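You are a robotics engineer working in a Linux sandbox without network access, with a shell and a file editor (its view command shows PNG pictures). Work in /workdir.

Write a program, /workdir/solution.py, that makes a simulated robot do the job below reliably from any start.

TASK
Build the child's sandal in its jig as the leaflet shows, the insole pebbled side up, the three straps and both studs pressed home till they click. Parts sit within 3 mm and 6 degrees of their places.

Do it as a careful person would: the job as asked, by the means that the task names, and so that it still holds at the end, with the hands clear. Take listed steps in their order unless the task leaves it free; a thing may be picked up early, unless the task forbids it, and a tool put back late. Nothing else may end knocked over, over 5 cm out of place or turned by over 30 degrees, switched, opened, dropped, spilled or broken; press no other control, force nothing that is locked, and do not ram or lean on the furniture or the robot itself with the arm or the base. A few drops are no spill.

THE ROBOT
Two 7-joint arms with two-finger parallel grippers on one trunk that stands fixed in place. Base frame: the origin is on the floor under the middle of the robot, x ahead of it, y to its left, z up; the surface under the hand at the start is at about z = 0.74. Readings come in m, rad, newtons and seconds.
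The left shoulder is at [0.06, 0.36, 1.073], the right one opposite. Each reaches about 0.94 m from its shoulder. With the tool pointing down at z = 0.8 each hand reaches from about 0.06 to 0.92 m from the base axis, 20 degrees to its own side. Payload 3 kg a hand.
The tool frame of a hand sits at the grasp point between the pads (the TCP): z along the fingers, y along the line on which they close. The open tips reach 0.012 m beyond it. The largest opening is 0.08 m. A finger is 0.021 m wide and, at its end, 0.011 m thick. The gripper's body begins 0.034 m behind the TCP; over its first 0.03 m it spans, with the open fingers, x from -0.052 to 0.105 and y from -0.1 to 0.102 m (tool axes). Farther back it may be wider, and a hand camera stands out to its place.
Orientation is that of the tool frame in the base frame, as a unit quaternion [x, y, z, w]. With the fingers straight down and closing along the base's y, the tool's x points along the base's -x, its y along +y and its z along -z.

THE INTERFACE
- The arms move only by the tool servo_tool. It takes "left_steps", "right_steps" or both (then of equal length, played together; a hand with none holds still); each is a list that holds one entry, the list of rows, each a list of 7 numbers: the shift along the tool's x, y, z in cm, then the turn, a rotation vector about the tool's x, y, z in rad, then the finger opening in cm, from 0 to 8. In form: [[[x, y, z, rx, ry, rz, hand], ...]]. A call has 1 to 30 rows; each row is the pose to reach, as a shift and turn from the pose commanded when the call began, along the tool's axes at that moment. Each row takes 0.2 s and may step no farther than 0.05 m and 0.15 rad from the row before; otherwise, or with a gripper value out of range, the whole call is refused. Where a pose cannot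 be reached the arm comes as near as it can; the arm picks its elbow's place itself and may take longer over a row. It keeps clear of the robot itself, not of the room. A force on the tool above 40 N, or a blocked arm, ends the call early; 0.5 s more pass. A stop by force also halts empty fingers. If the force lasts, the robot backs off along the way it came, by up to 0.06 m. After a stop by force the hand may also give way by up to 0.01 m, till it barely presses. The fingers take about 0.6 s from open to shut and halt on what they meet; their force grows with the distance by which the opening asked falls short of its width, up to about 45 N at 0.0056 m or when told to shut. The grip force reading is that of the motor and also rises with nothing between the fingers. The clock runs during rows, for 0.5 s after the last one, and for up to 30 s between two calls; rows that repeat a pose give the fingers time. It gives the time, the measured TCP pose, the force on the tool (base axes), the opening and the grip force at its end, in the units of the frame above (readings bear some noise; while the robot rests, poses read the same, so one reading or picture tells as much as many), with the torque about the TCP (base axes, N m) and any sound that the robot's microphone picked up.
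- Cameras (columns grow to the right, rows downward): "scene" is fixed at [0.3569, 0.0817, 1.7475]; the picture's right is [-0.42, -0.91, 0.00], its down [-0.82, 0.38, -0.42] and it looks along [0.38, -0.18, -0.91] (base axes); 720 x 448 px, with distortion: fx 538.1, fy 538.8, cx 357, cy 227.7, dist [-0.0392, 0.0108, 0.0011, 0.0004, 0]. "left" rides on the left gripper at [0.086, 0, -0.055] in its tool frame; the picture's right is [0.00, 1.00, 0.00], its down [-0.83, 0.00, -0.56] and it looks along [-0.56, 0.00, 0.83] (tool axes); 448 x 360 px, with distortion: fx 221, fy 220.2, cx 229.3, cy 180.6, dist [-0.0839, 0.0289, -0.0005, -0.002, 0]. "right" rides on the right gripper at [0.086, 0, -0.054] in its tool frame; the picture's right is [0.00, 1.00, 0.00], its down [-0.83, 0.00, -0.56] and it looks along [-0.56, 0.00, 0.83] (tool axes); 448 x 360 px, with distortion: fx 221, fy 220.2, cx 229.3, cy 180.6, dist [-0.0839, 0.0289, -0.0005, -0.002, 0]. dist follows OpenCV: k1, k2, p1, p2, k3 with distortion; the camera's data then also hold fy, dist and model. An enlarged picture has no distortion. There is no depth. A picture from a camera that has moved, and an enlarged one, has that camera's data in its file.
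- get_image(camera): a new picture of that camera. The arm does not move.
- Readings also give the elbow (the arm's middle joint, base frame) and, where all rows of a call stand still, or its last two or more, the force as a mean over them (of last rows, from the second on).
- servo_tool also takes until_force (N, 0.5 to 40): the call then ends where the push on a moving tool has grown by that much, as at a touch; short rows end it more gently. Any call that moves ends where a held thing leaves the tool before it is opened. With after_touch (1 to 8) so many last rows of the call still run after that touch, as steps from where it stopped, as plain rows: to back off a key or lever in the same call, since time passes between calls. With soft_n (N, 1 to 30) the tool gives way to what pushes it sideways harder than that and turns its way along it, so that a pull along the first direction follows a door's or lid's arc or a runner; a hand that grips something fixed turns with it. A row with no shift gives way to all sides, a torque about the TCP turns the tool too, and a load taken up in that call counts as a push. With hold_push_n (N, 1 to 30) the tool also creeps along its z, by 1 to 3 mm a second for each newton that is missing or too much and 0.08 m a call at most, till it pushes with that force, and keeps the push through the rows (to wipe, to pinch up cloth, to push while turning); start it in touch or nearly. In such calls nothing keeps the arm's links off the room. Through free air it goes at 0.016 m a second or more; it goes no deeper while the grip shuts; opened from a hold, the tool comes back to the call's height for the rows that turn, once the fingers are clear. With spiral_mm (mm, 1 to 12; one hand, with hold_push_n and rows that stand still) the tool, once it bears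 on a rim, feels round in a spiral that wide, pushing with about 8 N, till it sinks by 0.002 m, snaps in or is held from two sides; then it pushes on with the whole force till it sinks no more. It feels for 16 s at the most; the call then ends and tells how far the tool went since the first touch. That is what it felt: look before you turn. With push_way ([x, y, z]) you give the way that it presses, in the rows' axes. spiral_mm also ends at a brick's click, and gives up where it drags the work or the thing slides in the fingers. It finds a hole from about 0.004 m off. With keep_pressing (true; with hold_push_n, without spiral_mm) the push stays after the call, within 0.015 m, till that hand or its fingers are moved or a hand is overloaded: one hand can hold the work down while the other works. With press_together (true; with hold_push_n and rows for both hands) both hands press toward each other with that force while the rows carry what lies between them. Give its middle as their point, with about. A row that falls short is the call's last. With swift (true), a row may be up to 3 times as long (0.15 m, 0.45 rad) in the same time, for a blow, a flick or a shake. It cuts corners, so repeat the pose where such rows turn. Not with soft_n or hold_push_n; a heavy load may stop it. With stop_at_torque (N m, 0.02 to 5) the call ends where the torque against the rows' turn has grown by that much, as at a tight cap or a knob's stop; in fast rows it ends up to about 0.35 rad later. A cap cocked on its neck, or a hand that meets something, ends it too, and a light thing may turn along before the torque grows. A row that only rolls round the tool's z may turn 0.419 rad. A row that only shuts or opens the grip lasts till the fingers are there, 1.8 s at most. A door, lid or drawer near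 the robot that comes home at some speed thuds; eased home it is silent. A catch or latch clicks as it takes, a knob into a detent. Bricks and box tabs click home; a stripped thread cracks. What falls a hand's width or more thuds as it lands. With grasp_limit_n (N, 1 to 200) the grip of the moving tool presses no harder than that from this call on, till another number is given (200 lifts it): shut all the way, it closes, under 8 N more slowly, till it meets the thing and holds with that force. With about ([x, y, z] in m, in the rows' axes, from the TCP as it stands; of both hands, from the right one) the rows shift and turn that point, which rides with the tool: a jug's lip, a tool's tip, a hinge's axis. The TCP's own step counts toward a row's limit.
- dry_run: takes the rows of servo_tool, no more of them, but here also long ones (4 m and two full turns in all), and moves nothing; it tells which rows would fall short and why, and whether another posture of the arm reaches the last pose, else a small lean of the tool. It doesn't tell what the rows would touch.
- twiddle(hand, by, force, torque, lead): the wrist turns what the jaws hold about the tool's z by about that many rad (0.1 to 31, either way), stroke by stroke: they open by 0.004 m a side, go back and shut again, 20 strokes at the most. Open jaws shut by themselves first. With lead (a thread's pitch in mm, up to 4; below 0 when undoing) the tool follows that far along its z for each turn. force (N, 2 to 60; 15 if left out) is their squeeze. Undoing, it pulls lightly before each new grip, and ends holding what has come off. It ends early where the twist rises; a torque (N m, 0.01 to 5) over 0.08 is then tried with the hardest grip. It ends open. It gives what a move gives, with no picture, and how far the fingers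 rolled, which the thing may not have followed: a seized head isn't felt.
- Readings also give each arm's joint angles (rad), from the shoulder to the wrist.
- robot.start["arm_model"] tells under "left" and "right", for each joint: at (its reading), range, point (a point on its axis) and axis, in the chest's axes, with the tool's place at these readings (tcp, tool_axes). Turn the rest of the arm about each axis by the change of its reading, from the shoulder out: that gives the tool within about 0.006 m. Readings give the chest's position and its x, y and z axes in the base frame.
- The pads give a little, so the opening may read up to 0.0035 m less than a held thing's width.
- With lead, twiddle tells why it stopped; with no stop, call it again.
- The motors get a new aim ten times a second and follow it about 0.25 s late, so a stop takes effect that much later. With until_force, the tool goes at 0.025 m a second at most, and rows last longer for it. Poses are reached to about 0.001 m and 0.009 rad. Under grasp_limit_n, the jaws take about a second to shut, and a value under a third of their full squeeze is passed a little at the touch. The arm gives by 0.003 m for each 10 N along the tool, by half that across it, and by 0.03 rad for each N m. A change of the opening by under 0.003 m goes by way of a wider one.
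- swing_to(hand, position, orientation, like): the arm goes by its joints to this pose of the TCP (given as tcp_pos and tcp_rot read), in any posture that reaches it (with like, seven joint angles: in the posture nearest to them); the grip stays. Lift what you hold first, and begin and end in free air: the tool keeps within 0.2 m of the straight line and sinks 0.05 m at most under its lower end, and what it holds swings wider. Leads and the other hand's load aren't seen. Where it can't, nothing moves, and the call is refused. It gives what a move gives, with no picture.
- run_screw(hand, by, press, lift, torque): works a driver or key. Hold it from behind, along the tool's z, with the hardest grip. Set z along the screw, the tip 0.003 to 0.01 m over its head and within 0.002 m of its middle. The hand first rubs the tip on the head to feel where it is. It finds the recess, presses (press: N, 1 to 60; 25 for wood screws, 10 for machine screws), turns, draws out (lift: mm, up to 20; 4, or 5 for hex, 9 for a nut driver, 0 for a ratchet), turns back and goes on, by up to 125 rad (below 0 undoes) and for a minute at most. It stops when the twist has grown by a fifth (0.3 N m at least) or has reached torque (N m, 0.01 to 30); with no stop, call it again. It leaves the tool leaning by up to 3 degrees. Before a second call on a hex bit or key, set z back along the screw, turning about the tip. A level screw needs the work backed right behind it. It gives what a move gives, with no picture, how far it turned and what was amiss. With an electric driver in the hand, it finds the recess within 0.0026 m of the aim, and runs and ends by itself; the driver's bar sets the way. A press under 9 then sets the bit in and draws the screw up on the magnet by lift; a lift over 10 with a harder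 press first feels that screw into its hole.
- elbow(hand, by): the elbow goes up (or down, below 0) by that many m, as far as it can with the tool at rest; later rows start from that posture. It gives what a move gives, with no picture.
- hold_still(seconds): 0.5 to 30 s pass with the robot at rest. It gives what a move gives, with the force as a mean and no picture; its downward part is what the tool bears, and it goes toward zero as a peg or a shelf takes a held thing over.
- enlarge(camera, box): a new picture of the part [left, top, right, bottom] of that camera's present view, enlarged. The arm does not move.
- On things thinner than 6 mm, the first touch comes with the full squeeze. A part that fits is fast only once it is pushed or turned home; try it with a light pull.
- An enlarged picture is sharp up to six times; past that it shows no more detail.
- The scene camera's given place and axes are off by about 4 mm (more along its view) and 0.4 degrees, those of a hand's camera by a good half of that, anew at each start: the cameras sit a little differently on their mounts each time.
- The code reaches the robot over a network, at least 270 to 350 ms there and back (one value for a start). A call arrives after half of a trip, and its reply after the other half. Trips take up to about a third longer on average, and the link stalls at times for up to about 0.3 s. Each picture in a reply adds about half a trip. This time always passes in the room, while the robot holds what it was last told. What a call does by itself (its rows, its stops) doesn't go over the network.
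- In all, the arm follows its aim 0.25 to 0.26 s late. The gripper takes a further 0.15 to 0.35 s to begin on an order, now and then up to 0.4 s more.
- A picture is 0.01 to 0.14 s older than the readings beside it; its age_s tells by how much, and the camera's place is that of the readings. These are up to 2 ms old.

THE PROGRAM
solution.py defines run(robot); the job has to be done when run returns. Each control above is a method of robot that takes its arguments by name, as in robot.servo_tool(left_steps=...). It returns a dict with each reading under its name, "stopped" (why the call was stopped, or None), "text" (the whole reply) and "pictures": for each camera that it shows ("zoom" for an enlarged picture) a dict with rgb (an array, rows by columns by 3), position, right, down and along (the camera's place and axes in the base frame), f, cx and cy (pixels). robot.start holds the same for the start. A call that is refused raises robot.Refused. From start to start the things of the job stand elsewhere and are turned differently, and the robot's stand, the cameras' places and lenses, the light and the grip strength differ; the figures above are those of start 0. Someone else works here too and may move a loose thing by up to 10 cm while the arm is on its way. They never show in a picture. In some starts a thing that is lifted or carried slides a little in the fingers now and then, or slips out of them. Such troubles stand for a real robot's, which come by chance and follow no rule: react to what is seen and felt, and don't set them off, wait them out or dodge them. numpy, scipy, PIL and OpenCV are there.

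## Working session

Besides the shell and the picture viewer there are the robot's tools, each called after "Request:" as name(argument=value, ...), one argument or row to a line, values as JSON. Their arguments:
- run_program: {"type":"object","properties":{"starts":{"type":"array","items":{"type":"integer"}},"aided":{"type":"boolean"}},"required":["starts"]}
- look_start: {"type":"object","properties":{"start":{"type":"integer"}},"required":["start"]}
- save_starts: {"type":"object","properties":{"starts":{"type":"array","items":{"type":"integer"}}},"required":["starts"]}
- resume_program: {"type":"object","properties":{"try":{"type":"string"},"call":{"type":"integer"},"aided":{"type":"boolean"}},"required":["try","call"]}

Start 0 reads:
clock: 0.0
left_tcp_pos: [0.5037, 0.1632, 1.0379]
left_tcp_rot: [0.0, 1.0, 0.0, 0.0]
left_ft_force: [0.0, 0.4, 0.1]
left_wrist_torque: [0.02, 0.0, 0.0]
left_opening: 0.0797
left_grasp_force: 0.1
left_joint angles: [0.319, -0.147, 0.098, 2.328, 0.017, 0.96, 0.405]
left_elbow: [0.0901, 0.3416, 1.3983]
right_tcp_pos: [0.5941, -0.3075, 1.003]
right_tcp_rot: [0.0, 1.0, 0.0, 0.0]
right_ft_force: [0.1, 0.3, 1.2]
right_wrist_torque: [0.01, 0.02, 0.0]
right_opening: 0.0801
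right_grasp_force: 0.0
right_joint angles: [0.093, 0.045, 0.003, 2.199, 0.0, 0.897, 0.098]
right_elbow: [0.1557, -0.3501, 1.3882]
chest position: [0.0001, -0.0001, 1.0731]
chest axes: [[1.0, 0.0004, 0.0], [-0.0004, 1.0, 0.0], [0.0, 0.0, 1.0]]
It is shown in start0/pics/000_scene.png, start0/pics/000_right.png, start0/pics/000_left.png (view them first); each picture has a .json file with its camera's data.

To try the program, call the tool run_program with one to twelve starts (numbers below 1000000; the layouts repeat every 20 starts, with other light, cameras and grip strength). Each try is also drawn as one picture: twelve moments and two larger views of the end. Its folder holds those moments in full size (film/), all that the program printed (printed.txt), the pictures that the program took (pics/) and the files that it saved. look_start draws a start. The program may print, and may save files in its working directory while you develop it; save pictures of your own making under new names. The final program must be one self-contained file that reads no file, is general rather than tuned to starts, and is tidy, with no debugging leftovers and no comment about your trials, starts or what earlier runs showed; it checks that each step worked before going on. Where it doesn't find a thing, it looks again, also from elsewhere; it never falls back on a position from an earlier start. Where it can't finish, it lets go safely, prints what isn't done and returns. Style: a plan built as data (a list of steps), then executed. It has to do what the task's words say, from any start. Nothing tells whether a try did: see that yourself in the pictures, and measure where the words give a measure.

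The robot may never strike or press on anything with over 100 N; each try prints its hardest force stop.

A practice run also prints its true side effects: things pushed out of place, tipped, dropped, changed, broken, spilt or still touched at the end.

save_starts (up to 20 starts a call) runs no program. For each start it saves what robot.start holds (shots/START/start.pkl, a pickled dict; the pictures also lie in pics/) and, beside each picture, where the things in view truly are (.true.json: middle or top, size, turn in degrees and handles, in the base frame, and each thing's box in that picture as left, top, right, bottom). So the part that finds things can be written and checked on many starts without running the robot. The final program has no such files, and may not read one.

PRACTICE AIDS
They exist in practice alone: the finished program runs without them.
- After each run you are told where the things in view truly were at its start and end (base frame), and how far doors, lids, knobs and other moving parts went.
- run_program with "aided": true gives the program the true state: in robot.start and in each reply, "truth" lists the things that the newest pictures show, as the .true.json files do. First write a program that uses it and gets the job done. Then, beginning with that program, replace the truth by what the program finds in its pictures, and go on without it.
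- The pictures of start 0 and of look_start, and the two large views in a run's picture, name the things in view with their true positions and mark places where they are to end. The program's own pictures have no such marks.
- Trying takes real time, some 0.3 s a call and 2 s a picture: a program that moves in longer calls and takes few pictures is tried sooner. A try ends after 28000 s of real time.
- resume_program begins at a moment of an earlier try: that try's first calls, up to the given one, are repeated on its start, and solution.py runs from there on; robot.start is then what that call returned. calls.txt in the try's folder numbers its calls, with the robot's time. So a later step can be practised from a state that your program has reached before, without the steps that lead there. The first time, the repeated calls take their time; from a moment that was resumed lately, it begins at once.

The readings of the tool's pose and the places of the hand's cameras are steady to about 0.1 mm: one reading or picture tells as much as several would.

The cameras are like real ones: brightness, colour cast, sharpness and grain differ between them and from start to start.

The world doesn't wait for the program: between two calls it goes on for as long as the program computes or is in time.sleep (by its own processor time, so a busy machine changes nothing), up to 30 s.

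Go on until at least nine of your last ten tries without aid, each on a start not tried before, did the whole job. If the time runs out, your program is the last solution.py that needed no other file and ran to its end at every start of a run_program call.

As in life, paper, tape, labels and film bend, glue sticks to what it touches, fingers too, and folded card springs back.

```bash
cd /workdir; ls -laR . | head -50; cat start0/pics/*.json; nproc; free -g; python3 -c "import cv2, scipy, numpy; print(cv2.__version__, scipy.__version__, numpy.__version__)"
```

```text
.:
total 16
drwxr-xr-x  4 agent agent 4096 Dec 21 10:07 .
drwxr-xr-x 22 root  root  4096 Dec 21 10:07 ..
drwxr-xr-x  2 agent agent 4096 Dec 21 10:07 pics
drwxr-xr-x  3 agent agent 4096 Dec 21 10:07 start0

./pics:
total 8
drwxr-xr-x 2 agent agent 4096 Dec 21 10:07 .
drwxr-xr-x 4 agent agent 4096 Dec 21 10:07 ..

./start0:
total 12
drwxr-xr-x 3 agent agent 4096 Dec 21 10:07 .
drwxr-xr-x 4 agent agent 4096 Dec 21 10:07 ..
drwxr-xr-x 2 agent agent 4096 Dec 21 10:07 pics

./start0/pics:
total 884
drwxr-xr-x 2 agent agent   4096 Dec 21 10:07 .
drwxr-xr-x 3 agent agent   4096 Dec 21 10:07 ..
-rw-r--r-- 1 agent agent    272 Jan  1  1970 000_left.json
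-rw-r--r-- 1 agent agent 220857 Jan  1  1970 000_left.png
-rw-r--r-- 1 agent agent    276 Jan  1  1970 000_right.json
-rw-r--r-- 1 agent agent 211396 Jan  1  1970 000_right.png
-rw-r--r-- 1 agent agent    277 Jan  1  1970 000_scene.json
-rw-r--r-- 1 agent agent 448048 Jan  1  1970 000_scene.png
{"position": [0.4176, 0.1628, 1.0922], "right": [-0.0006, 1.0, 0.0002], "down": [0.8278, 0.0003, 0.561], "along": [0.561, 0.0005, -0.8278], "f": 221.0, "cx": 229.3, "cy": 180.6, "fy": 220.2, "dist": [-0.0839, 0.0289, -0.0005, -0.002, 0], "model": "radial", "age_s": 0.043}{"position": [0.5084, -0.3081, 1.0578], "right": [-0.0009, 1.0, -0.0002], "down": [0.8274, 0.0009, 0.5616], "along": [0.5616, 0.0003, -0.8274], "f": 221.0, "cx": 229.3, "cy": 180.6, "fy": 220.2, "dist": [-0.0839, 0.0289, -0.0005, -0.002, 0], "model": "radial", "age_s": 0.048}{"position": [0.3569, 0.0817, 1.7475], "right": [-0.4174, -0.9087, 0.0], "down": [-0.8248, 0.3788, -0.4197], "along": [0.3814, -0.1752, -0.9076], "f": 538.1, "cx": 357.0, "cy": 227.7, "fy": 538.8, "dist": [-0.0392, 0.0108, 0.0011, 0.0004, 0], "model": "radial", "age_s": 0.039}2
               total        used        free      shared  buff/cache   available
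Mem:               3           0           3           0           0           3
Swap:              0           0           0
4.12.0 1.16.1 2.3.5
```

View /workdir/start0/pics/000_scene.png

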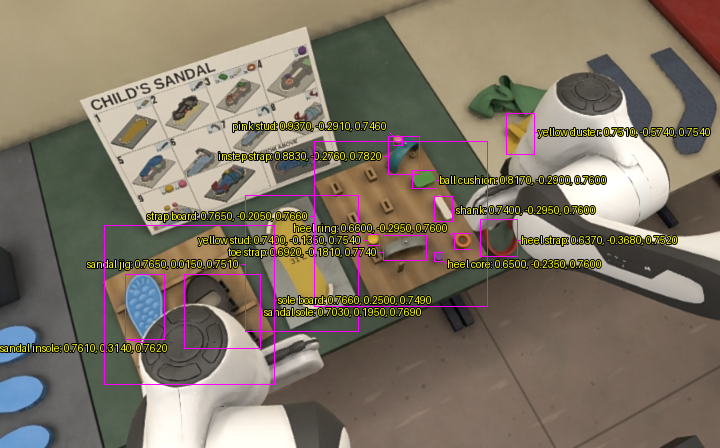

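View /workdir/start0/pics/000_right.png

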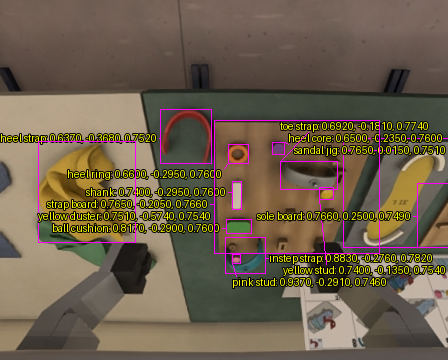

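View /workdir/start0/pics/000_left.png

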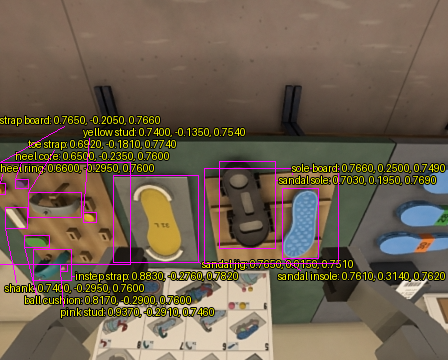

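Request:
save_starts(
  starts=[0,1,2,3,4,5,6,7,8,9,10,11,12,13,14,15,16,17,18,19],
)

```text
shots/0: start.pkl, pics/000_scene.true.json, pics/000_right.true.json, pics/000_left.true.json
shots/1: start.pkl, pics/000_scene.true.json, pics/000_right.true.json, pics/000_left.true.json
shots/2: start.pkl, pics/000_scene.true.json, pics/000_right.true.json, pics/000_left.true.json
shots/3: start.pkl, pics/000_scene.true.json, pics/000_right.true.json, pics/000_left.true.json
shots/4: start.pkl, pics/000_scene.true.json, pics/000_right.true.json, pics/000_left.true.json
shots/5: start.pkl, pics/000_scene.true.json, pics/000_right.true.json, pics/000_left.true.json
shots/6: start.pkl, pics/000_scene.true.json, pics/000_right.true.json, pics/000_left.true.json
shots/7: start.pkl, pics/000_scene.true.json, pics/000_right.true.json, pics/000_left.true.json
shots/8: start.pkl, pics/000_scene.true.json, pics/000_right.true.json, pics/000_left.true.json
shots/9: start.pkl, pics/000_scene.true.json, pics/000_right.true.json, pics/000_left.true.json
shots/10: start.pkl, pics/000_scene.true.json, pics/000_right.true.json, pics/000_left.true.json
shots/11: start.pkl, pics/000_scene.true.json, pics/000_right.true.json, pics/000_left.true.json
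shots/12: start.pkl, pics/000_scene.true.json, pics/000_right.true.json, pics/000_left.true.json
shots/13: start.pkl, pics/000_scene.true.json, pics/000_right.true.json, pics/000_left.true.json
shots/14: start.pkl, pics/000_scene.true.json, pics/000_right.true.json, pics/000_left.true.json
shots/15: start.pkl, pics/000_scene.true.json, pics/000_right.true.json, pics/000_left.true.json
shots/16: start.pkl, pics/000_scene.true.json, pics/000_right.true.json, pics/000_left.true.json
shots/17: start.pkl, pics/000_scene.true.json, pics/000_right.true.json, pics/000_left.true.json
shots/18: start.pkl, pics/000_scene.true.json, pics/000_right.true.json, pics/000_left.true.json
shots/19: start.pkl, pics/000_scene.true.json, pics/000_right.true.json, pics/000_left.true.json
```

```bash
cd /workdir; ls -R shots | head -40; cat shots/0/pics/*scene*.true.json
```

```text
shots:
0
1
10
11
12
13
14
15
16
17
18
19
2
3
4
5
6
7
8
9

shots/0:
pics
start.pkl

shots/0/pics:
000_left.json
000_left.png
000_left.true.json
000_right.json
000_right.png
000_right.true.json
000_scene.json
000_scene.png
000_scene.true.json

shots/1:
pics
start.pkl
{"time_s": 0.0, "things": [{"name": "sandal jig", "centre": [0.765, 0.015, 0.751], "size": [0.14, 0.25, 0.022], "yaw": -90.0, "tilt": 0, "foot_top_z": [0.74, 0.762], "box": [245, 195, 358, 331]}, {"name": "sandal sole", "centre": [0.703, 0.195, 0.769], "size": [0.091, 0.208, 0.022], "yaw": -76.0, "tilt": 0, "foot_top_z": [0.758, 0.78], "box": [184, 274, 260, 348]}, {"name": "heel ring", "centre": [0.66, -0.295, 0.76], "size": [0.031, 0.031, 0.008], "yaw": -90.0, "tilt": 0, "foot_top_z": [0.756, 0.764], "box": [454, 233, 471, 249]}, {"name": "heel core", "centre": [0.65, -0.235, 0.76], "size": [0.017, 0.017, 0.008], "yaw": -90.0, "tilt": 0, "foot_top_z":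 [0.756, 0.764], "box": [434, 252, 443, 261]}, {"name": "shank", "centre": [0.74, -0.295, 0.76], "size": [0.016, 0.056, 0.008], "yaw": -90.0, "tilt": 0, "foot_top_z": [0.756, 0.764], "box": [434, 196, 452, 221]}, {"name": "ball cushion", "centre": [0.817, -0.29, 0.76], "size": [0.046, 0.03, 0.008], "yaw": -90.0, "tilt": 0, "foot_top_z": [0.756, 0.764], "box": [412, 170, 435, 188]}, {"name": "sandal insole", "centre": [0.761, 0.314, 0.762], "size": [0.068, 0.2, 0.009], "yaw": -85.0, "tilt": 0, "foot_top_z": [0.758, 0.767], "box": [125, 274, 164, 339]}, {"name": "toe strap", "centre": [0.692, -0.181, 0.774], "size": [0.084, 0.021, 0.053], "yaw": -99.0, "tilt": 0, "foot_top_z": [0.748, 0.8], "box": [383, 235, 426, 260]}, {"name": "instep strap", "centre": [0.883, -0.276, 0.782], "size": [0.079, 0.024, 0.068], "yaw": 115.0, "tilt": 0, "foot_top_z": [0.748, 0.816], "box": [388, 136, 419, 174]}, {"name": "heel strap", "centre": [0.637, -0.368, 0.752], "size": [0.066, 0.059, 0.058], "yaw": -105.0, "tilt": 45, "foot_top_z": [0.71, 0.793], "box": [480, 219, 517, 256]}, {"name": "pink stud", "centre": [0.937, -0.291, 0.746], "size": [0.019, 0.019, 0.013], "yaw": -13.0, "tilt": 0, "foot_top_z": [0.74, 0.753], "box": [393, 136, 402, 145]}, {"name": "yellow stud", "centre": [0.74, -0.135, 0.754], "size": [0.022, 0.022, 0.013], "yaw": 86.0, "tilt": 0, "foot_top_z": [0.748, 0.761], "box": [367, 234, 379, 245]}, {"name": "strap board", "centre": [0.765, -0.205, 0.766], "size": [0.25, 0.3, 0.052], "yaw": -90.0, "tilt": 0, "foot_top_z": [0.74, 0.792], "box": [314, 141, 487, 306]}, {"name": "yellow duster", "centre": [0.751, -0.574, 0.754], "corners": [[0.644, -0.502, 0.751], [0.723, -0.641, 0.757], [0.869, -0.623, 0.754], [0.856, -0.52, 0.765]], "top_z": 0.783, "box": [506, 113, 534, 154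]}, {"name": "sole board", "centre": [0.766, 0.25, 0.749], "size": [0.25, 0.26, 0.018], "yaw": -85.0, "tilt": 0, "foot_top_z": [0.74, 0.758], "box": [104, 225, 274, 384]}]}
```

```bash
cd /workdir; cat > sheet.py <<'E'
import pickle, numpy as np, cv2, json
ims=[]
for s in range(20):
    d=pickle.load(open(f'shots/{s}/start.pkl','rb'))
    if s==0:
        print(d.keys()); print(d['text']); print(d['arm_model']); print({k:v for k,v in d['pictures']['scene'].items() if k!='rgb'})
    im=d['pictures']['scene']['rgb'][:,:,::-1].copy()
    cv2.putText(im,str(s),(5,25),0,1,(0,0,255),2)
    ims.append(im)
    print(s, d['left_tcp_pos'], d['right_tcp_pos'], d['pictures']['scene']['position'],d['pictures']['scene']['f'])
for k in range(0,20,4):
    cv2.imwrite(f'pics/sheet{k//4}.png',np.vstack([np.hstack(ims[k:k+2]),np.hstack(ims[k+2:k+4])]))
E
python3 sheet.py
python3 - <<'E'
import json
for s in range(20):
    T={}
    for c in ['scene','left','right']:
        for t in json.load(open(f'/workdir/shots/{s}/pics/000_{c}.true.json'))['things']: T[t['name']]=t
    print('--',s)
    for n,t in T.items(): print('  ',n,t['centre'],t.get('size'),t.get('yaw'),t.get('tilt'),t.get('foot_top_z'))
    if s==5: break
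E
```

```text
dict_keys(['stopped', 'text', 'clock', 'left_tcp_pos', 'left_tcp_rot', 'left_ft_force', 'left_wrist_torque', 'left_opening', 'left_grasp_force', 'left_joint angles', 'left_elbow', 'right_tcp_pos', 'right_tcp_rot', 'right_ft_force', 'right_wrist_torque', 'right_opening', 'right_grasp_force', 'right_joint angles', 'right_elbow', 'chest position', 'chest axes', 'pictures', 'arm_model'])
clock: 0.0
left_tcp_pos: [0.5037, 0.1632, 1.0379]
left_tcp_rot: [0.0, 1.0, 0.0, 0.0]
left_ft_force: [0.0, 0.4, 0.1]
left_wrist_torque: [0.02, 0.0, 0.0]
left_opening: 0.0797
left_grasp_force: 0.1
left_joint angles: [0.319, -0.147, 0.098, 2.328, 0.017, 0.96, 0.405]
left_elbow: [0.0901, 0.3416, 1.3983]
right_tcp_pos: [0.5941, -0.3075, 1.003]
right_tcp_rot: [0.0, 1.0, 0.0, 0.0]
right_ft_force: [0.1, 0.3, 1.2]
right_wrist_torque: [0.01, 0.02, 0.0]
right_opening: 0.0801
right_grasp_force: 0.0
right_joint angles: [0.093, 0.045, 0.003, 2.199, 0.0, 0.897, 0.098]
right_elbow: [0.1557, -0.3501, 1.3882]
chest position: [0.0001, -0.0001, 1.0731]
chest axes: [[1.0, 0.0004, 0.0], [-0.0004, 1.0, 0.0], [0.0, 0.0, 1.0]]
{'left': {'at': [0.31905, -0.14643, 0.09687, 2.32775, 0.01728, 0.95993, 0.40509], 'range': [[-2.86234, 2.86234], [-1.72788, 1.72788], [-2.86234, 2.86234], [0.10472, 3.03687], [-2.86234, 2.86234], [-0.57596, 3.12414], [-3.64774, 2.07694]], 'point': [[0.06, 0.36, 0.0], [0.06, 0.36, 0.0], [0.0162, 0.3745, 0.3126], [0.0908, 0.3414, 0.3246], [0.4228, 0.1975, 0.1719], [0.4228, 0.1975, 0.1719], [0.5037, 0.1629, 0.0649]], 'axis': [[0.0, 0.0, -1.0], [0.3136, 0.9495, 0.0], [0.1386, -0.0458, -0.9893], [0.403, 0.9151, 0.0141], [-0.7528, 0.3227, 0.5737], [0.394, 0.9191, 0.0], [0.0001, 0.0, 1.0]], 'slides': [False, False, False, False, False, False, False], 'tcp': [0.5037, 0.1629, -0.0351], 'tool_axes':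 [[-1.0, -0.0001, 0.0001], [-0.0001, 1.0, 0.0], [-0.0001, 0.0, -1.0]]}, 'right': {'at': [0.0932, 0.0452, 0.00419, 2.19877, -0.00035, 0.89727, 0.09721], 'range': [[-2.86234, 2.86234], [-1.72788, 1.72788], [-2.86234, 2.86234], [0.10472, 3.03687], [-2.86234, 2.86234], [-0.57596, 3.12414], [-3.64774, 2.07694]], 'point': [[0.06, -0.36, 0.0], [0.06, -0.36, 0.0], [0.0742, -0.3587, 0.3157], [0.1563, -0.3507, 0.3119], [0.5062, -0.3164, 0.137], [0.5062, -0.3164, 0.137], [0.5938, -0.3078, 0.03]], 'axis': [[0.0, 0.0, 1.0], [-0.0931, 0.9957, 0.0], [0.0451, 0.0042, 0.999], [-0.0973, 0.9953, 0.0002], [0.778, 0.0762, -0.6236], [-0.0975, 0.9952, 0.0], [0.0002, 0.0, -1.0]], 'slides': [False, False, False, False, False, False, False], 'tcp': [0.5938, -0.3078, -0.07], 'tool_axes': [[-1.0, -0.0003, -0.0002], [-0.0003, 1.0, 0.0], [0.0002, 0.0, -1.0]]}}
{'position': array([0.3569, 0.0817, 1.7475]), 'right': array([-0.4174, -0.9087,  0.    ]), 'down': array([-0.8248,  0.3788, -0.4197]), 'along': array([ 0.3814, -0.1752, -0.9076]), 'f': 538.1, 'cx': 357.0, 'cy': 227.7, 'fy': 538.8, 'dist': array([-0.0392,  0.0108,  0.0011,  0.0004,  0.    ]), 'model': 'radial', 'age_s': 0.039}
0 [0.5037, 0.1632, 1.0379] [0.5941, -0.3075, 1.003] [0.3569 0.0817 1.7475] 538.1
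1 [0.6616, 0.1027, 1.0694] [0.5091, -0.2744, 0.9819] [ 0.6151 -0.816   1.4595] 490.4
2 [0.5105, 0.152, 1.0469] [0.4853, -0.2525, 1.0135] [0.4602 0.1345 1.7737] 522.7
3 [0.5243, 0.1968, 0.9967] [0.4852, -0.1722, 1.0115] [0.2488 0.8209 1.0835] 579.9
4 [0.5838, 0.2194, 1.0781] [0.4985, -0.1661, 0.9876] [-0.0552  0.7768  1.6089] 579.9
5 [0.5833, 0.231, 1.0817] [0.525, -0.1479, 0.9837] [ 0.08   -0.6816  1.0633] 579.9
6 [0.4936, 0.1463, 1.0756] [0.5755, -0.3302, 0.9797] [0.0446 0.5685 1.3532] 568.9
7 [0.6078, 0.2692, 1.0097] [0.4894, -0.1846, 1.0347] [ 0.5248 -0.7048  1.4615] 571.9
8 [0.6047, 0.1581, 1.0214] [0.6159, -0.2855, 1.082] [ 0.0154 -0.8127  1.0755] 579.9
9 [0.5031, 0.1115, 1.0273] [0.541, -0.3911, 0.979] [0.4834 0.026  1.7433] 503.1
10 [0.4976, 0.276, 1.0361] [0.6085, -0.107, 1.0386] [ 0.3824 -0.5985  1.5421] 575.2
11 [0.5656, 0.2449, 1.0313] [0.6332, -0.2564, 0.9841] [0.492  0.1367 1.8238] 579.9
12 [0.5056, 0.1094, 1.0858] [0.5055, -0.4085, 1.034] [ 0.0029 -0.647   1.3875] 545.7
13 [0.5215, 0.1959, 1.0038] [0.4559, -0.2416, 1.0561] [-0.0528 -1.1419  1.9278] 579.9
14 [0.6196, 0.2687, 1.0805] [0.551, -0.197, 1.0499] [ 0.0962 -0.8012  1.1457] 579.9
15 [0.5045, 0.2161, 1.0515] [0.4847, -0.2103, 1.0683] [0.441  0.0108 1.8098] 548.9
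16 [0.583, 0.3077, 0.9995] [0.6461, -0.2351, 1.0145] [0.4142 0.4558 2.0753] 579.9
17 [0.5018, 0.1881, 1.0066] [0.5437, -0.2356, 1.0223] [ 0.4806 -0.0052  1.8026] 579.9
18 [0.5501, 0.1995, 0.9832] [0.5416, -0.3147, 0.9828] [ 0.5547 -0.0178  1.7795] 575.3
19 [0.5539, 0.2493, 0.9813] [0.5248, -0.1929, 1.0468] [ 0.4949 -0.6612  1.5039] 434.0
-- 0
   sandal jig [0.765, 0.015, 0.751] [0.14, 0.25, 0.022] -90.0 0 [0.74, 0.762]
   sandal sole [0.703, 0.195, 0.769] [0.091, 0.208, 0.022] -76.0 0 [0.758, 0.78]
   heel ring [0.66, -0.295, 0.76] [0.031, 0.031, 0.008] -90.0 0 [0.756, 0.764]
   heel core [0.65, -0.235, 0.76] [0.017, 0.017, 0.008] -90.0 0 [0.756, 0.764]
   shank [0.74, -0.295, 0.76] [0.016, 0.056, 0.008] -90.0 0 [0.756, 0.764]
   ball cushion [0.817, -0.29, 0.76] [0.046, 0.03, 0.008] -90.0 0 [0.756, 0.764]
   sandal insole [0.761, 0.314, 0.762] [0.068, 0.2, 0.009] -85.0 0 [0.758, 0.767]
   toe strap [0.692, -0.181, 0.774] [0.084, 0.021, 0.053] -99.0 0 [0.748, 0.8]
   instep strap [0.883, -0.276, 0.782] [0.079, 0.024, 0.068] 115.0 0 [0.748, 0.816]
   heel strap [0.637, -0.368, 0.752] [0.066, 0.059, 0.058] -105.0 45 [0.71, 0.793]
   pink stud [0.937, -0.291, 0.746] [0.019, 0.019, 0.013] -13.0 0 [0.74, 0.753]
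   yellow stud [0.74, -0.135, 0.754] [0.022, 0.022, 0.013] 86.0 0 [0.748, 0.761]
   strap board [0.765, -0.205, 0.766] [0.25, 0.3, 0.052] -90.0 0 [0.74, 0.792]
   yellow duster [0.751, -0.574, 0.754] None None None None
   sole board [0.766, 0.25, 0.749] [0.25, 0.26, 0.018] -85.0 0 [0.74, 0.758]
-- 1
   sandal jig [0.665, -0.035, 0.751] [0.14, 0.25, 0.022] -90.0 0 [0.74, 0.762]
   sandal sole [0.654, 0.162, 0.769] [0.091, 0.208, 0.022] 83.0 0 [0.758, 0.78]
   heel ring [0.56, -0.345, 0.76] [0.031, 0.031, 0.008] -90.0 0 [0.756, 0.764]
   heel core [0.55, -0.285, 0.76] [0.017, 0.017, 0.008] -90.0 0 [0.756, 0.764]
   shank [0.64, -0.345, 0.76] [0.016, 0.056, 0.008] -90.0 0 [0.756, 0.764]
   ball cushion [0.717, -0.34, 0.76] [0.046, 0.03, 0.008] -90.0 0 [0.756, 0.764]
   sandal insole [0.69, 0.261, 0.762] [0.068, 0.2, 0.009] -96.0 0 [0.758, 0.767]
   toe strap [0.64, -0.271, 0.774] [0.084, 0.021, 0.053] -8.0 0 [0.748, 0.8]
   instep strap [0.626, -0.166, 0.782] [0.079, 0.024, 0.068] 51.0 0 [0.748, 0.816]
   heel strap [0.642, -0.434, 0.752] [0.066, 0.059, 0.058] 4.0 45 [0.71, 0.793]
   pink stud [0.525, -0.181, 0.754] [0.019, 0.019, 0.013] -95.0 0 [0.748, 0.761]
   yellow stud [0.882, -0.323, 0.746] [0.022, 0.022, 0.013] 118.0 0 [0.74, 0.753]
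   strap board [0.665, -0.255, 0.766] [0.25, 0.3, 0.052] -90.0 0 [0.74, 0.792]
   sole board [0.683, 0.197, 0.749] [0.25, 0.26, 0.018] -96.0 0 [0.74, 0.758]
   yellow duster [0.651, -0.624, 0.754] None None None None
   sandal leaflet [1.002, -0.047, 0.873] [0.42, 0.193, 0.265] -76.0 0 [0.74, 1.005]
-- 2
   sandal jig [0.665, 0.015, 0.751] [0.14, 0.25, 0.022] -90.0 0 [0.74, 0.762]
   sandal sole [0.702, 0.18, 0.769] [0.091, 0.208, 0.022] -86.0 0 [0.758, 0.78]
   heel ring [0.56, -0.295, 0.76] [0.031, 0.031, 0.008] -90.0 0 [0.756, 0.764]
   heel core [0.55, -0.235, 0.76] [0.017, 0.017, 0.008] -90.0 0 [0.756, 0.764]
   shank [0.64, -0.295, 0.76] [0.016, 0.056, 0.008] -90.0 0 [0.756, 0.764]
   ball cushion [0.717, -0.29, 0.76] [0.046, 0.03, 0.008] -90.0 0 [0.756, 0.764]
   sandal insole [0.693, 0.304, 0.762] [0.068, 0.2, 0.009] -86.0 0 [0.758, 0.767]
   toe strap [0.492, -0.248, 0.766] [0.084, 0.021, 0.053] -93.0 0 [0.74, 0.792]
   instep strap [0.629, -0.388, 0.774] [0.079, 0.024, 0.068] -15.0 0 [0.74, 0.808]
   heel strap [0.586, -0.155, 0.779] [0.066, 0.059, 0.058] -90.0 0 [0.749, 0.808]
   pink stud [0.707, -0.228, 0.754] [0.019, 0.019, 0.013] -151.0 0 [0.748, 0.761]
   yellow stud [0.788, -0.362, 0.746] [0.022, 0.022, 0.013] 105.0 0 [0.74, 0.753]
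   strap board [0.665, -0.205, 0.766] [0.25, 0.3, 0.052] -90.0 0 [0.74, 0.792]
   sole board [0.698, 0.24, 0.749] [0.25, 0.26, 0.018] -86.0 0 [0.74, 0.758]
   yellow duster [0.651, -0.574, 0.754] None None None None
-- 3
   sandal jig [0.615, 0.015, 0.751] [0.14, 0.25, 0.022] -90.0 0 [0.74, 0.762]
   sandal sole [0.605, 0.184, 0.769] [0.091, 0.208, 0.022] -88.0 0 [0.758, 0.78]
   heel ring [0.51, -0.295, 0.76] [0.031, 0.031, 0.008] -90.0 0 [0.756, 0.764]
   heel core [0.5, -0.235, 0.76] [0.017, 0.017, 0.008] -90.0 0 [0.756, 0.764]
   shank [0.59, -0.295, 0.76] [0.016, 0.056, 0.008] -90.0 0 [0.756, 0.764]
   ball cushion [0.667, -0.29, 0.76] [0.046, 0.03, 0.008] -90.0 0 [0.756, 0.764]
   sandal insole [0.601, 0.309, 0.762] [0.068, 0.2, 0.009] -88.0 0 [0.758, 0.767]
   toe strap [0.614, -0.375, 0.766] [0.084, 0.021, 0.053] 148.0 0 [0.74, 0.792]
   instep strap [0.908, -0.324, 0.774] [0.079, 0.024, 0.068] 149.0 0 [0.74, 0.808]
   heel strap [0.601, -0.186, 0.76] [0.066, 0.059, 0.058] -11.0 45 [0.718, 0.801]
   pink stud [0.695, -0.383, 0.746] [0.019, 0.019, 0.013] 144.0 0 [0.74, 0.753]
   yellow stud [0.498, -0.394, 0.746] [0.022, 0.022, 0.013] -137.0 0 [0.74, 0.753]
   sole board [0.603, 0.244, 0.749] [0.25, 0.26, 0.018] -88.0 0 [0.74, 0.758]
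   strap board [0.615, -0.205, 0.766] [0.25, 0.3, 0.052] -90.0 0 [0.74, 0.792]
-- 4
   sandal jig [0.665, 0.015, 0.751] [0.14, 0.25, 0.022] -90.0 0 [0.74, 0.762]
   sandal sole [0.685, 0.179, 0.769] [0.091, 0.208, 0.022] -91.0 0 [0.758, 0.78]
   heel ring [0.56, -0.295, 0.76] [0.031, 0.031, 0.008] -90.0 0 [0.756, 0.764]
   heel core [0.55, -0.235, 0.76] [0.017, 0.017, 0.008] -90.0 0 [0.756, 0.764]
   shank [0.64, -0.295, 0.76] [0.016, 0.056, 0.008] -90.0 0 [0.756, 0.764]
   ball cushion [0.717, -0.29, 0.76] [0.046, 0.03, 0.008] -90.0 0 [0.756, 0.764]
   sandal insole [0.688, 0.304, 0.762] [0.068, 0.2, 0.009] -91.0 0 [0.758, 0.767]
   toe strap [0.922, -0.291, 0.766] [0.084, 0.021, 0.053] 156.0 0 [0.74, 0.792]
   instep strap [0.689, -0.221, 0.782] [0.079, 0.024, 0.068] 28.0 0 [0.748, 0.816]
   heel strap [0.581, -0.132, 0.778] [0.066, 0.059, 0.058] -46.0 1 [0.748, 0.808]
   pink stud [0.521, -0.38, 0.746] [0.019, 0.019, 0.013] 104.0 0 [0.74, 0.753]
   yellow stud [0.648, -0.349, 0.746] [0.022, 0.022, 0.013] 119.0 0 [0.74, 0.753]
   strap board [0.665, -0.205, 0.766] [0.25, 0.3, 0.052] -90.0 0 [0.74, 0.792]
   sole board [0.686, 0.239, 0.749] [0.25, 0.26, 0.018] -91.0 0 [0.74, 0.758]
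-- 5
   sandal jig [0.615, 0.115, 0.751] [0.14, 0.25, 0.022] -90.0 0 [0.74, 0.762]
   sandal sole [0.615, 0.274, 0.769] [0.091, 0.208, 0.022] -90.0 0 [0.758, 0.78]
   heel ring [0.51, -0.195, 0.76] [0.031, 0.031, 0.008] -90.0 0 [0.756, 0.764]
   heel core [0.5, -0.135, 0.76] [0.017, 0.017, 0.008] -90.0 0 [0.756, 0.764]
   shank [0.59, -0.195, 0.76] [0.016, 0.056, 0.008] -90.0 0 [0.756, 0.764]
   ball cushion [0.667, -0.19, 0.76] [0.046, 0.03, 0.008] -90.0 0 [0.756, 0.764]
   sandal insole [0.615, 0.4, 0.762] [0.068, 0.2, 0.009] -90.0 0 [0.758, 0.767]
   toe strap [0.861, -0.178, 0.766] [0.084, 0.021, 0.053] 167.0 0 [0.74, 0.792]
   instep strap [0.85, -0.234, 0.774] [0.079, 0.024, 0.068] 6.0 0 [0.74, 0.808]
   heel strap [0.583, -0.254, 0.755] [0.066, 0.059, 0.058] -147.0 38 [0.714, 0.797]
   pink stud [0.629, -0.049, 0.754] [0.019, 0.019, 0.013] 88.0 0 [0.748, 0.761]
   yellow stud [0.782, 0.032, 0.746] [0.022, 0.022, 0.013] -168.0 0 [0.74, 0.753]
   strap board [0.615, -0.105, 0.766] [0.25, 0.3, 0.052] -90.0 0 [0.74, 0.792]
   sole board [0.615, 0.335, 0.749] [0.25, 0.26, 0.018] -90.0 0 [0.74, 0.758]
   yellow duster [0.601, -0.474, 0.754] None None None None
   sandal leaflet [0.938, 0.126, 0.873] [0.42, 0.193, 0.265] -92.0 0 [0.74, 1.005]
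```

View /workdir/pics/sheet0.png

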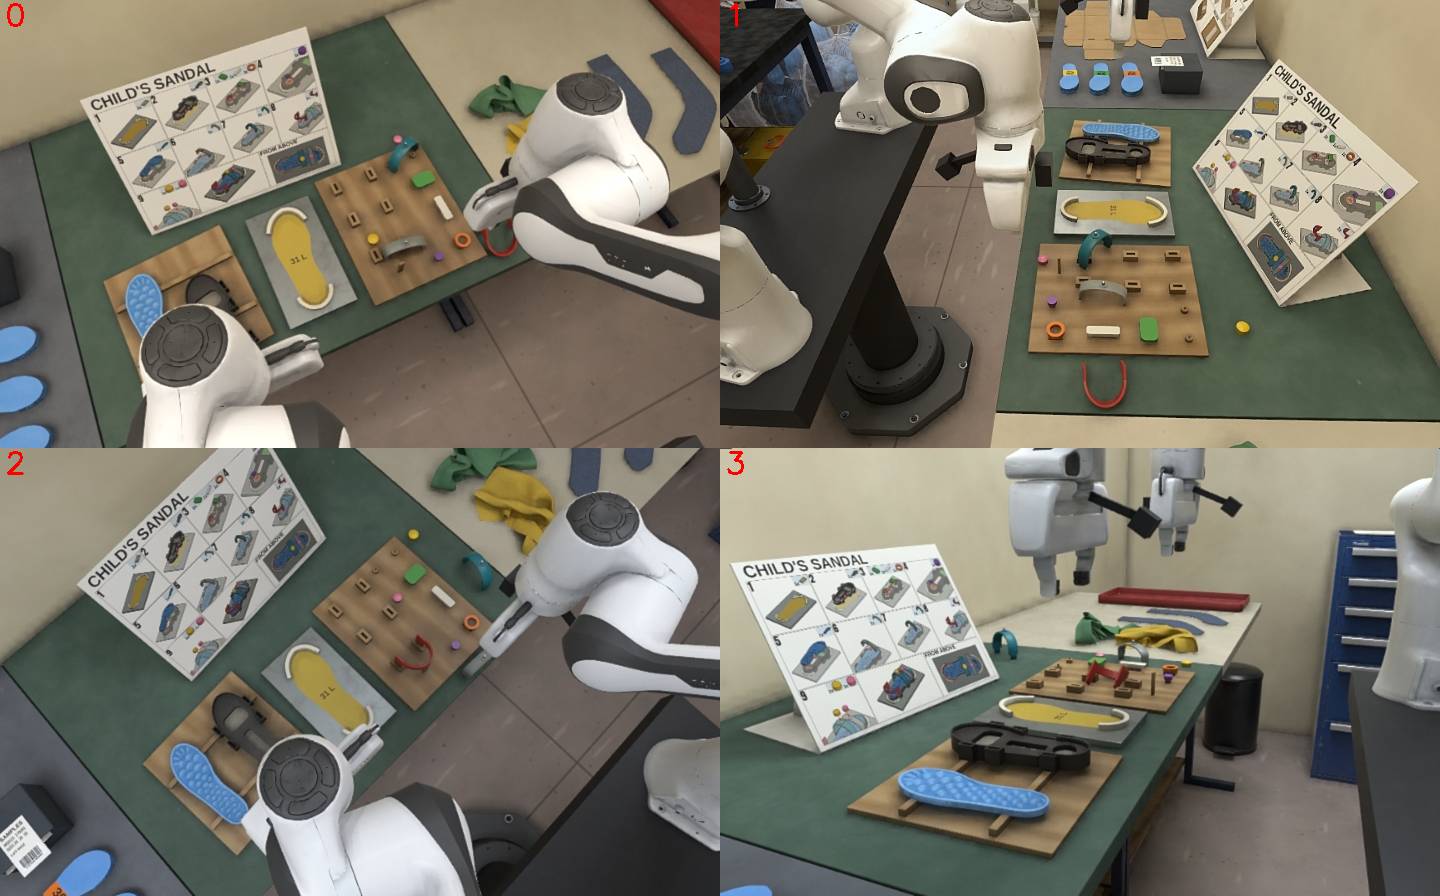

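View /workdir/pics/sheet1.png

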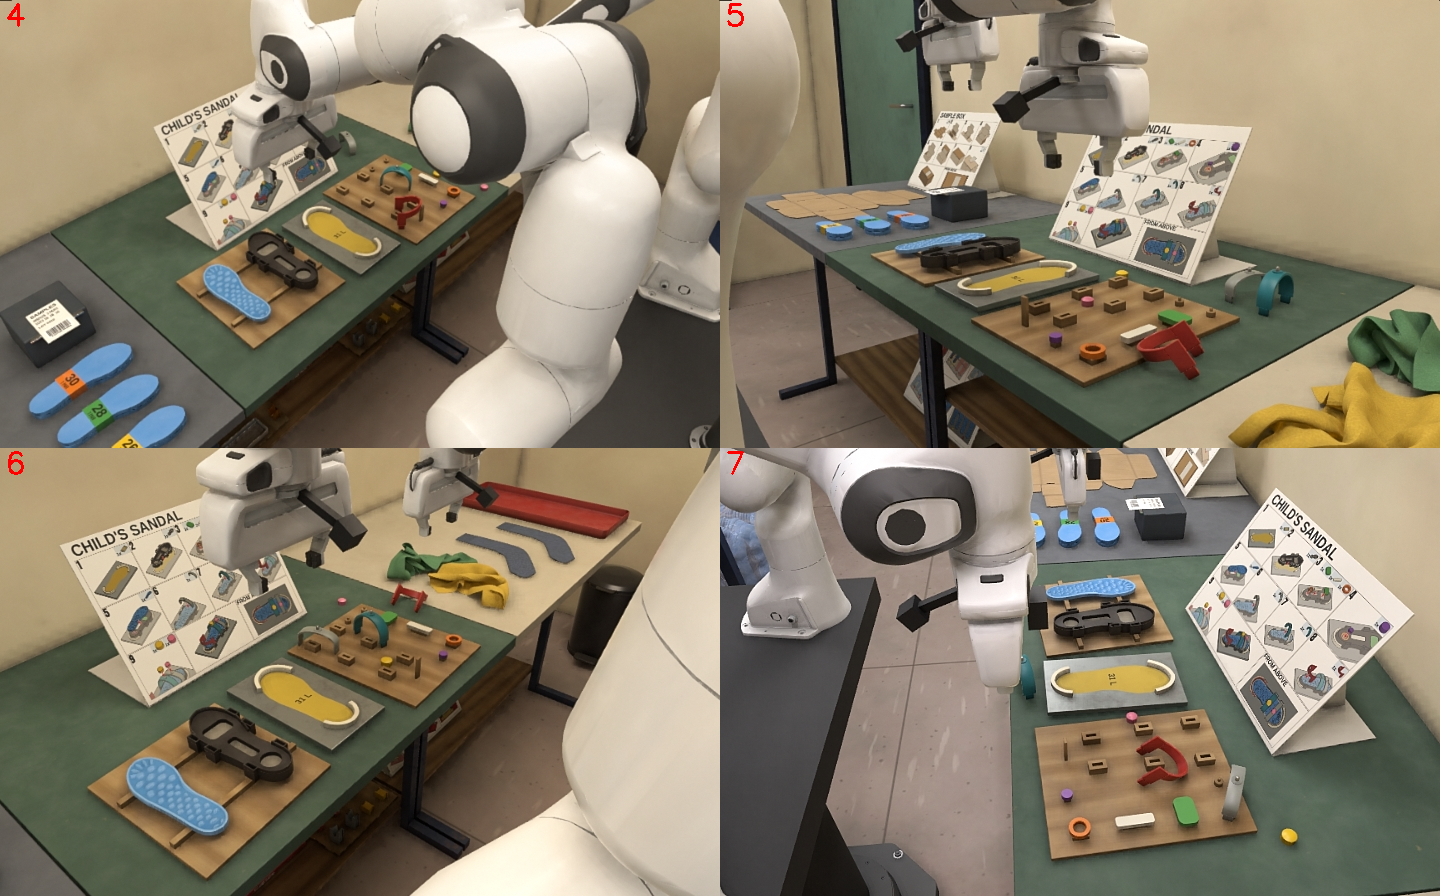

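```bash
cd /workdir; cat > tab.py <<'E'
import json,sys
def truth(s):
    T={}
    for c in ['scene','left','right']:
        for t in json.load(open(f'/workdir/shots/{s}/pics/000_{c}.true.json'))['things']: T[t['name']]=t
    return T
if __name__=='__main__':
  for n in ['sandal jig','sandal sole','sandal insole','sole board','strap board','toe strap','instep strap','heel strap','pink stud','yellow stud','sandal leaflet']:
    print(n)
    for s in range(20):
        t=truth(s).get(n)
        if t: print('  ',s,*t['centre'],t['yaw'],t['tilt'],end=' |')
    print()
E
python3 tab.py
cat > solution.py <<'E'
import numpy as np, cv2
def run(robot):
    def z(name,cam,box):
        r=robot.enlarge(camera=cam,box=box)
        cv2.imwrite(name+'.png',r['pictures']['zoom']['rgb'][:,:,::-1])
        print(r['text'], {k:v for k,v in r['pictures']['zoom'].items() if k!='rgb'}, r['pictures']['zoom']['rgb'].shape)
    z('all','scene',[70,20,350,240])
    z('a','scene',[90,80,210,170])
    z('b','scene',[200,35,330,130])
    z('c','scene',[120,130,260,235])
    z('d','scene',[220,90,345,190])
E
```

```text
sandal jig
   0 0.765 0.015 0.751 -90.0 0 |   1 0.665 -0.035 0.751 -90.0 0 |   2 0.665 0.015 0.751 -90.0 0 |   3 0.615 0.015 0.751 -90.0 0 |   4 0.665 0.015 0.751 -90.0 0 |   5 0.615 0.115 0.751 -90.0 0 |   6 0.615 0.015 0.751 -90.0 0 |   7 0.665 0.065 0.751 -90.0 0 |   8 0.565 -0.035 0.751 -90.0 0 |   9 0.715 -0.085 0.751 -90.0 0 |   10 0.665 0.115 0.751 -90.0 0 |   11 0.715 0.065 0.751 -90.0 0 |   12 0.615 -0.035 0.751 -90.0 0 |   13 0.615 0.065 0.751 -90.0 0 |   14 0.615 0.015 0.751 -90.0 0 |   15 0.665 0.015 0.751 -90.0 0 |   16 0.715 0.065 0.751 -90.0 0 |   17 0.715 0.015 0.751 -90.0 0 |   18 0.765 -0.035 0.751 -90.0 0 |   19 0.665 0.015 0.751 -90.0 0 |
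sandal sole
   0 0.703 0.195 0.769 -76.0 0 |   1 0.654 0.162 0.769 83.0 0 |   2 0.702 0.18 0.769 -86.0 0 |   3 0.605 0.184 0.769 -88.0 0 |   4 0.685 0.179 0.769 -91.0 0 |   5 0.615 0.274 0.769 -90.0 0 |   6 0.599 0.177 0.769 -87.0 0 |   7 0.671 0.23 0.769 -84.0 0 |   8 0.565 0.124 0.769 -90.0 0 |   9 0.741 0.098 0.769 -95.0 8 |   10 0.633 0.284 0.769 -96.0 0 |   11 0.686 0.224 0.769 90.0 0 |   12 0.654 0.123 0.769 -92.0 0 |   13 0.681 0.236 0.77 -87.0 8 |   14 0.552 0.171 0.766 103.0 8 |   15 0.645 0.182 0.769 -86.0 0 |   16 0.721 0.234 0.769 -88.0 0 |   17 0.739 0.177 0.769 -86.0 0 |   18 0.75 0.117 0.769 -90.0 0 |   19 0.657 0.171 0.769 106.0 0 |
sandal insole
   0 0.761 0.314 0.762 -85.0 0 |   1 0.69 0.261 0.762 -96.0 0 |   2 0.693 0.304 0.762 -86.0 0 |   3 0.601 0.309 0.762 -88.0 0 |   4 0.688 0.304 0.762 -91.0 0 |   5 0.615 0.4 0.762 -90.0 0 |   6 0.594 0.302 0.762 -87.0 0 |   7 0.659 0.354 0.762 -84.0 0 |   8 0.565 0.249 0.762 -90.0 0 |   9 0.675 0.209 0.762 -86.0 0 |   10 0.645 0.409 0.762 -96.0 0 |   11 0.732 0.35 0.762 -93.0 0 |   12 0.657 0.248 0.762 -92.0 0 |   13 0.628 0.349 0.762 -92.0 0 |   14 0.629 0.3 0.762 -86.0 0 |   15 0.635 0.307 0.762 -86.0 0 |   16 0.715 0.359 0.762 -88.0 0 |   17 0.73 0.302 0.762 -86.0 0 |   18 0.751 0.242 0.762 -90.0 0 |   19 0.688 0.301 0.762 -90.0 0 |
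sole board
   0 0.766 0.25 0.749 -85.0 0 |   1 0.683 0.197 0.749 -96.0 0 |   2 0.698 0.24 0.749 -86.0 0 |   3 0.603 0.244 0.749 -88.0 0 |   4 0.686 0.239 0.749 -91.0 0 |   5 0.615 0.335 0.749 -90.0 0 |   6 0.597 0.238 0.749 -87.0 0 |   7 0.665 0.29 0.749 -84.0 0 |   8 0.565 0.185 0.749 -90.0 0 |   9 0.679 0.145 0.749 -86.0 0 |   10 0.639 0.345 0.749 -96.0 0 |   11 0.729 0.285 0.749 -93.0 0 |   12 0.655 0.184 0.749 -92.0 0 |   13 0.626 0.285 0.749 -92.0 0 |   14 0.634 0.236 0.749 -86.0 0 |   15 0.64 0.243 0.749 -86.0 0 |   16 0.718 0.295 0.749 -88.0 0 |   17 0.735 0.238 0.749 -86.0 0 |   18 0.75 0.178 0.749 -90.0 0 |   19 0.688 0.236 0.749 -90.0 0 |
strap board
   0 0.765 -0.205 0.766 -90.0 0 |   1 0.665 -0.255 0.766 -90.0 0 |   2 0.665 -0.205 0.766 -90.0 0 |   3 0.615 -0.205 0.766 -90.0 0 |   4 0.665 -0.205 0.766 -90.0 0 |   5 0.615 -0.105 0.766 -90.0 0 |   6 0.607 -0.211 0.766 -88.0 0 |   7 0.672 -0.152 0.766 -87.0 0 |   8 0.565 -0.255 0.766 -90.0 0 |   9 0.715 -0.305 0.766 -90.0 0 |   10 0.673 -0.1 0.766 -91.0 0 |   11 0.715 -0.155 0.766 -90.0 0 |   12 0.611 -0.252 0.766 -90.0 0 |   13 0.615 -0.155 0.766 -90.0 0 |   14 0.615 -0.205 0.766 -90.0 0 |   15 0.68 -0.198 0.766 -91.0 0 |   16 0.715 -0.155 0.766 -90.0 0 |   17 0.707 -0.203 0.766 -89.0 0 |   18 0.767 -0.255 0.766 -93.0 0 |   19 0.665 -0.205 0.766 -90.0 0 |
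toe strap
   0 0.692 -0.181 0.774 -99.0 0 |   1 0.64 -0.271 0.774 -8.0 0 |   2 0.492 -0.248 0.766 -93.0 0 |   3 0.614 -0.375 0.766 148.0 0 |   4 0.922 -0.291 0.766 156.0 0 |   5 0.861 -0.178 0.766 167.0 0 |   6 0.708 -0.125 0.774 16.0 0 |   7 0.806 -0.212 0.774 -115.0 0 |   8 0.535 -0.434 0.766 77.0 0 |   9 0.722 -0.199 0.774 17.0 0 |   10 0.874 -0.282 0.766 -1.0 0 |   11 0.86 -0.339 0.766 -31.0 0 |   12 0.651 -0.225 0.774 -66.0 0 |   13 0.879 -0.256 0.766 4.0 0 |   14 0.591 -0.087 0.774 9.0 0 |   15 0.852 -0.223 0.77 -177.0 6 |   16 0.587 -0.101 0.774 119.0 0 |   17 0.93 -0.244 0.766 29.0 0 |   18 0.865 -0.194 0.774 -98.0 0 |   19 0.781 -0.186 0.774 56.0 0 |
instep strap
   0 0.883 -0.276 0.782 115.0 0 |   1 0.626 -0.166 0.782 51.0 0 |   2 0.629 -0.388 0.774 -15.0 0 |   3 0.908 -0.324 0.774 149.0 0 |   4 0.689 -0.221 0.782 28.0 0 |   5 0.85 -0.234 0.774 6.0 0 |   6 0.647 -0.217 0.782 173.0 0 |   7 0.502 0.081 0.774 -76.0 0 |   8 0.593 -0.276 0.782 -3.0 0 |   9 0.744 -0.279 0.782 -139.0 0 |   10 0.854 -0.233 0.774 8.0 0 |   11 0.71 -0.141 0.782 -68.0 0 |   12 0.733 -0.419 0.774 -176.0 0 |   13 0.74 -0.185 0.779 148.0 8 |   14 0.793 -0.36 0.774 154.0 0 |   15 0.596 -0.378 0.774 140.0 0 |   16 0.742 -0.054 0.782 -150.0 0 |   17 0.73 -0.093 0.782 11.0 0 |   18 0.78 -0.241 0.782 160.0 0 |   19 0.672 -0.371 0.774 -100.0 0 |
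heel strap
   0 0.637 -0.368 0.752 -105.0 45 |   1 0.642 -0.434 0.752 4.0 45 |   2 0.586 -0.155 0.779 -90.0 0 |   3 0.601 -0.186 0.76 -11.0 45 |   4 0.581 -0.132 0.778 -46.0 1 |   5 0.583 -0.254 0.755 -147.0 38 |   6 0.678 -0.411 0.752 3.0 45 |   7 0.71 -0.148 0.76 81.0 45 |   8 0.877 -0.306 0.752 55.0 45 |   9 0.614 -0.215 0.766 95.0 32 |   10 0.636 -0.07 0.766 -67.0 32 |   11 0.637 -0.065 0.763 146.0 52 |   12 0.502 -0.426 0.752 112.0 45 |   13 0.658 -0.335 0.752 83.0 45 |   14 0.489 -0.103 0.757 148.0 43 |   15 0.874 -0.293 0.752 -119.0 45 |   16 0.67 -0.187 0.76 -72.0 45 |   17 0.627 -0.154 0.779 -89.0 0 |   18 0.768 -0.154 0.763 92.0 30 |   19 0.54 -0.12 0.771 41.0 11 |
pink stud
   0 0.937 -0.291 0.746 -13.0 0 |   1 0.525 -0.181 0.754 -95.0 0 |   2 0.707 -0.228 0.754 -151.0 0 |   3 0.695 -0.383 0.746 144.0 0 |   4 0.521 -0.38 0.746 104.0 0 |   5 0.629 -0.049 0.754 88.0 0 |   6 0.804 -0.313 0.746 -16.0 0 |   7 0.683 -0.034 0.754 -71.0 0 |   8 0.635 -0.399 0.746 -171.0 0 |   9 0.634 -0.459 0.746 -151.0 0 |   10 0.636 -0.276 0.746 -122.0 0 |   11 0.804 -0.05 0.754 136.0 0 |   12 0.58 -0.216 0.754 101.0 0 |   13 0.598 -0.186 0.754 -130.0 0 |   14 0.613 -0.21 0.754 157.0 0 |   15 0.714 -0.223 0.754 35.0 0 |   16 0.9 -0.226 0.746 134.0 0 |   17 0.778 -0.137 0.754 -77.0 0 |   18 0.85 -0.42 0.746 -114.0 0 |   19 0.508 -0.206 0.751 90.0 38 |
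yellow stud
   0 0.74 -0.135 0.754 86.0 0 |   1 0.882 -0.323 0.746 118.0 0 |   2 0.788 -0.362 0.746 105.0 0 |   3 0.498 -0.394 0.746 -137.0 0 |   4 0.648 -0.349 0.746 119.0 0 |   5 0.782 0.032 0.746 -168.0 0 |   6 0.569 -0.166 0.754 -121.0 0 |   7 0.869 -0.284 0.746 -58.0 0 |   8 0.473 -0.418 0.746 -104.0 0 |   9 0.809 -0.32 0.754 -5.0 0 |   10 0.825 0.062 0.746 90.0 0 |   11 0.725 -0.31 0.746 111.0 0 |   12 0.767 -0.323 0.752 -175.0 39 |   13 0.656 -0.174 0.754 -21.0 0 |   14 0.552 -0.355 0.746 -69.0 0 |   15 0.641 -0.138 0.754 84.0 0 |   16 0.86 -0.302 0.746 -137.0 0 |   17 0.88 -0.339 0.746 2.0 0 |   18 0.748 -0.391 0.746 143.0 0 |   19 0.759 -0.067 0.751 -20.0 86 |
sandal leaflet
   1 1.002 -0.047 0.873 -76.0 0 |   5 0.938 0.126 0.873 -92.0 0 |   7 0.973 0.086 0.873 -84.0 0 |   8 0.851 0.001 0.873 -91.0 0 |
```

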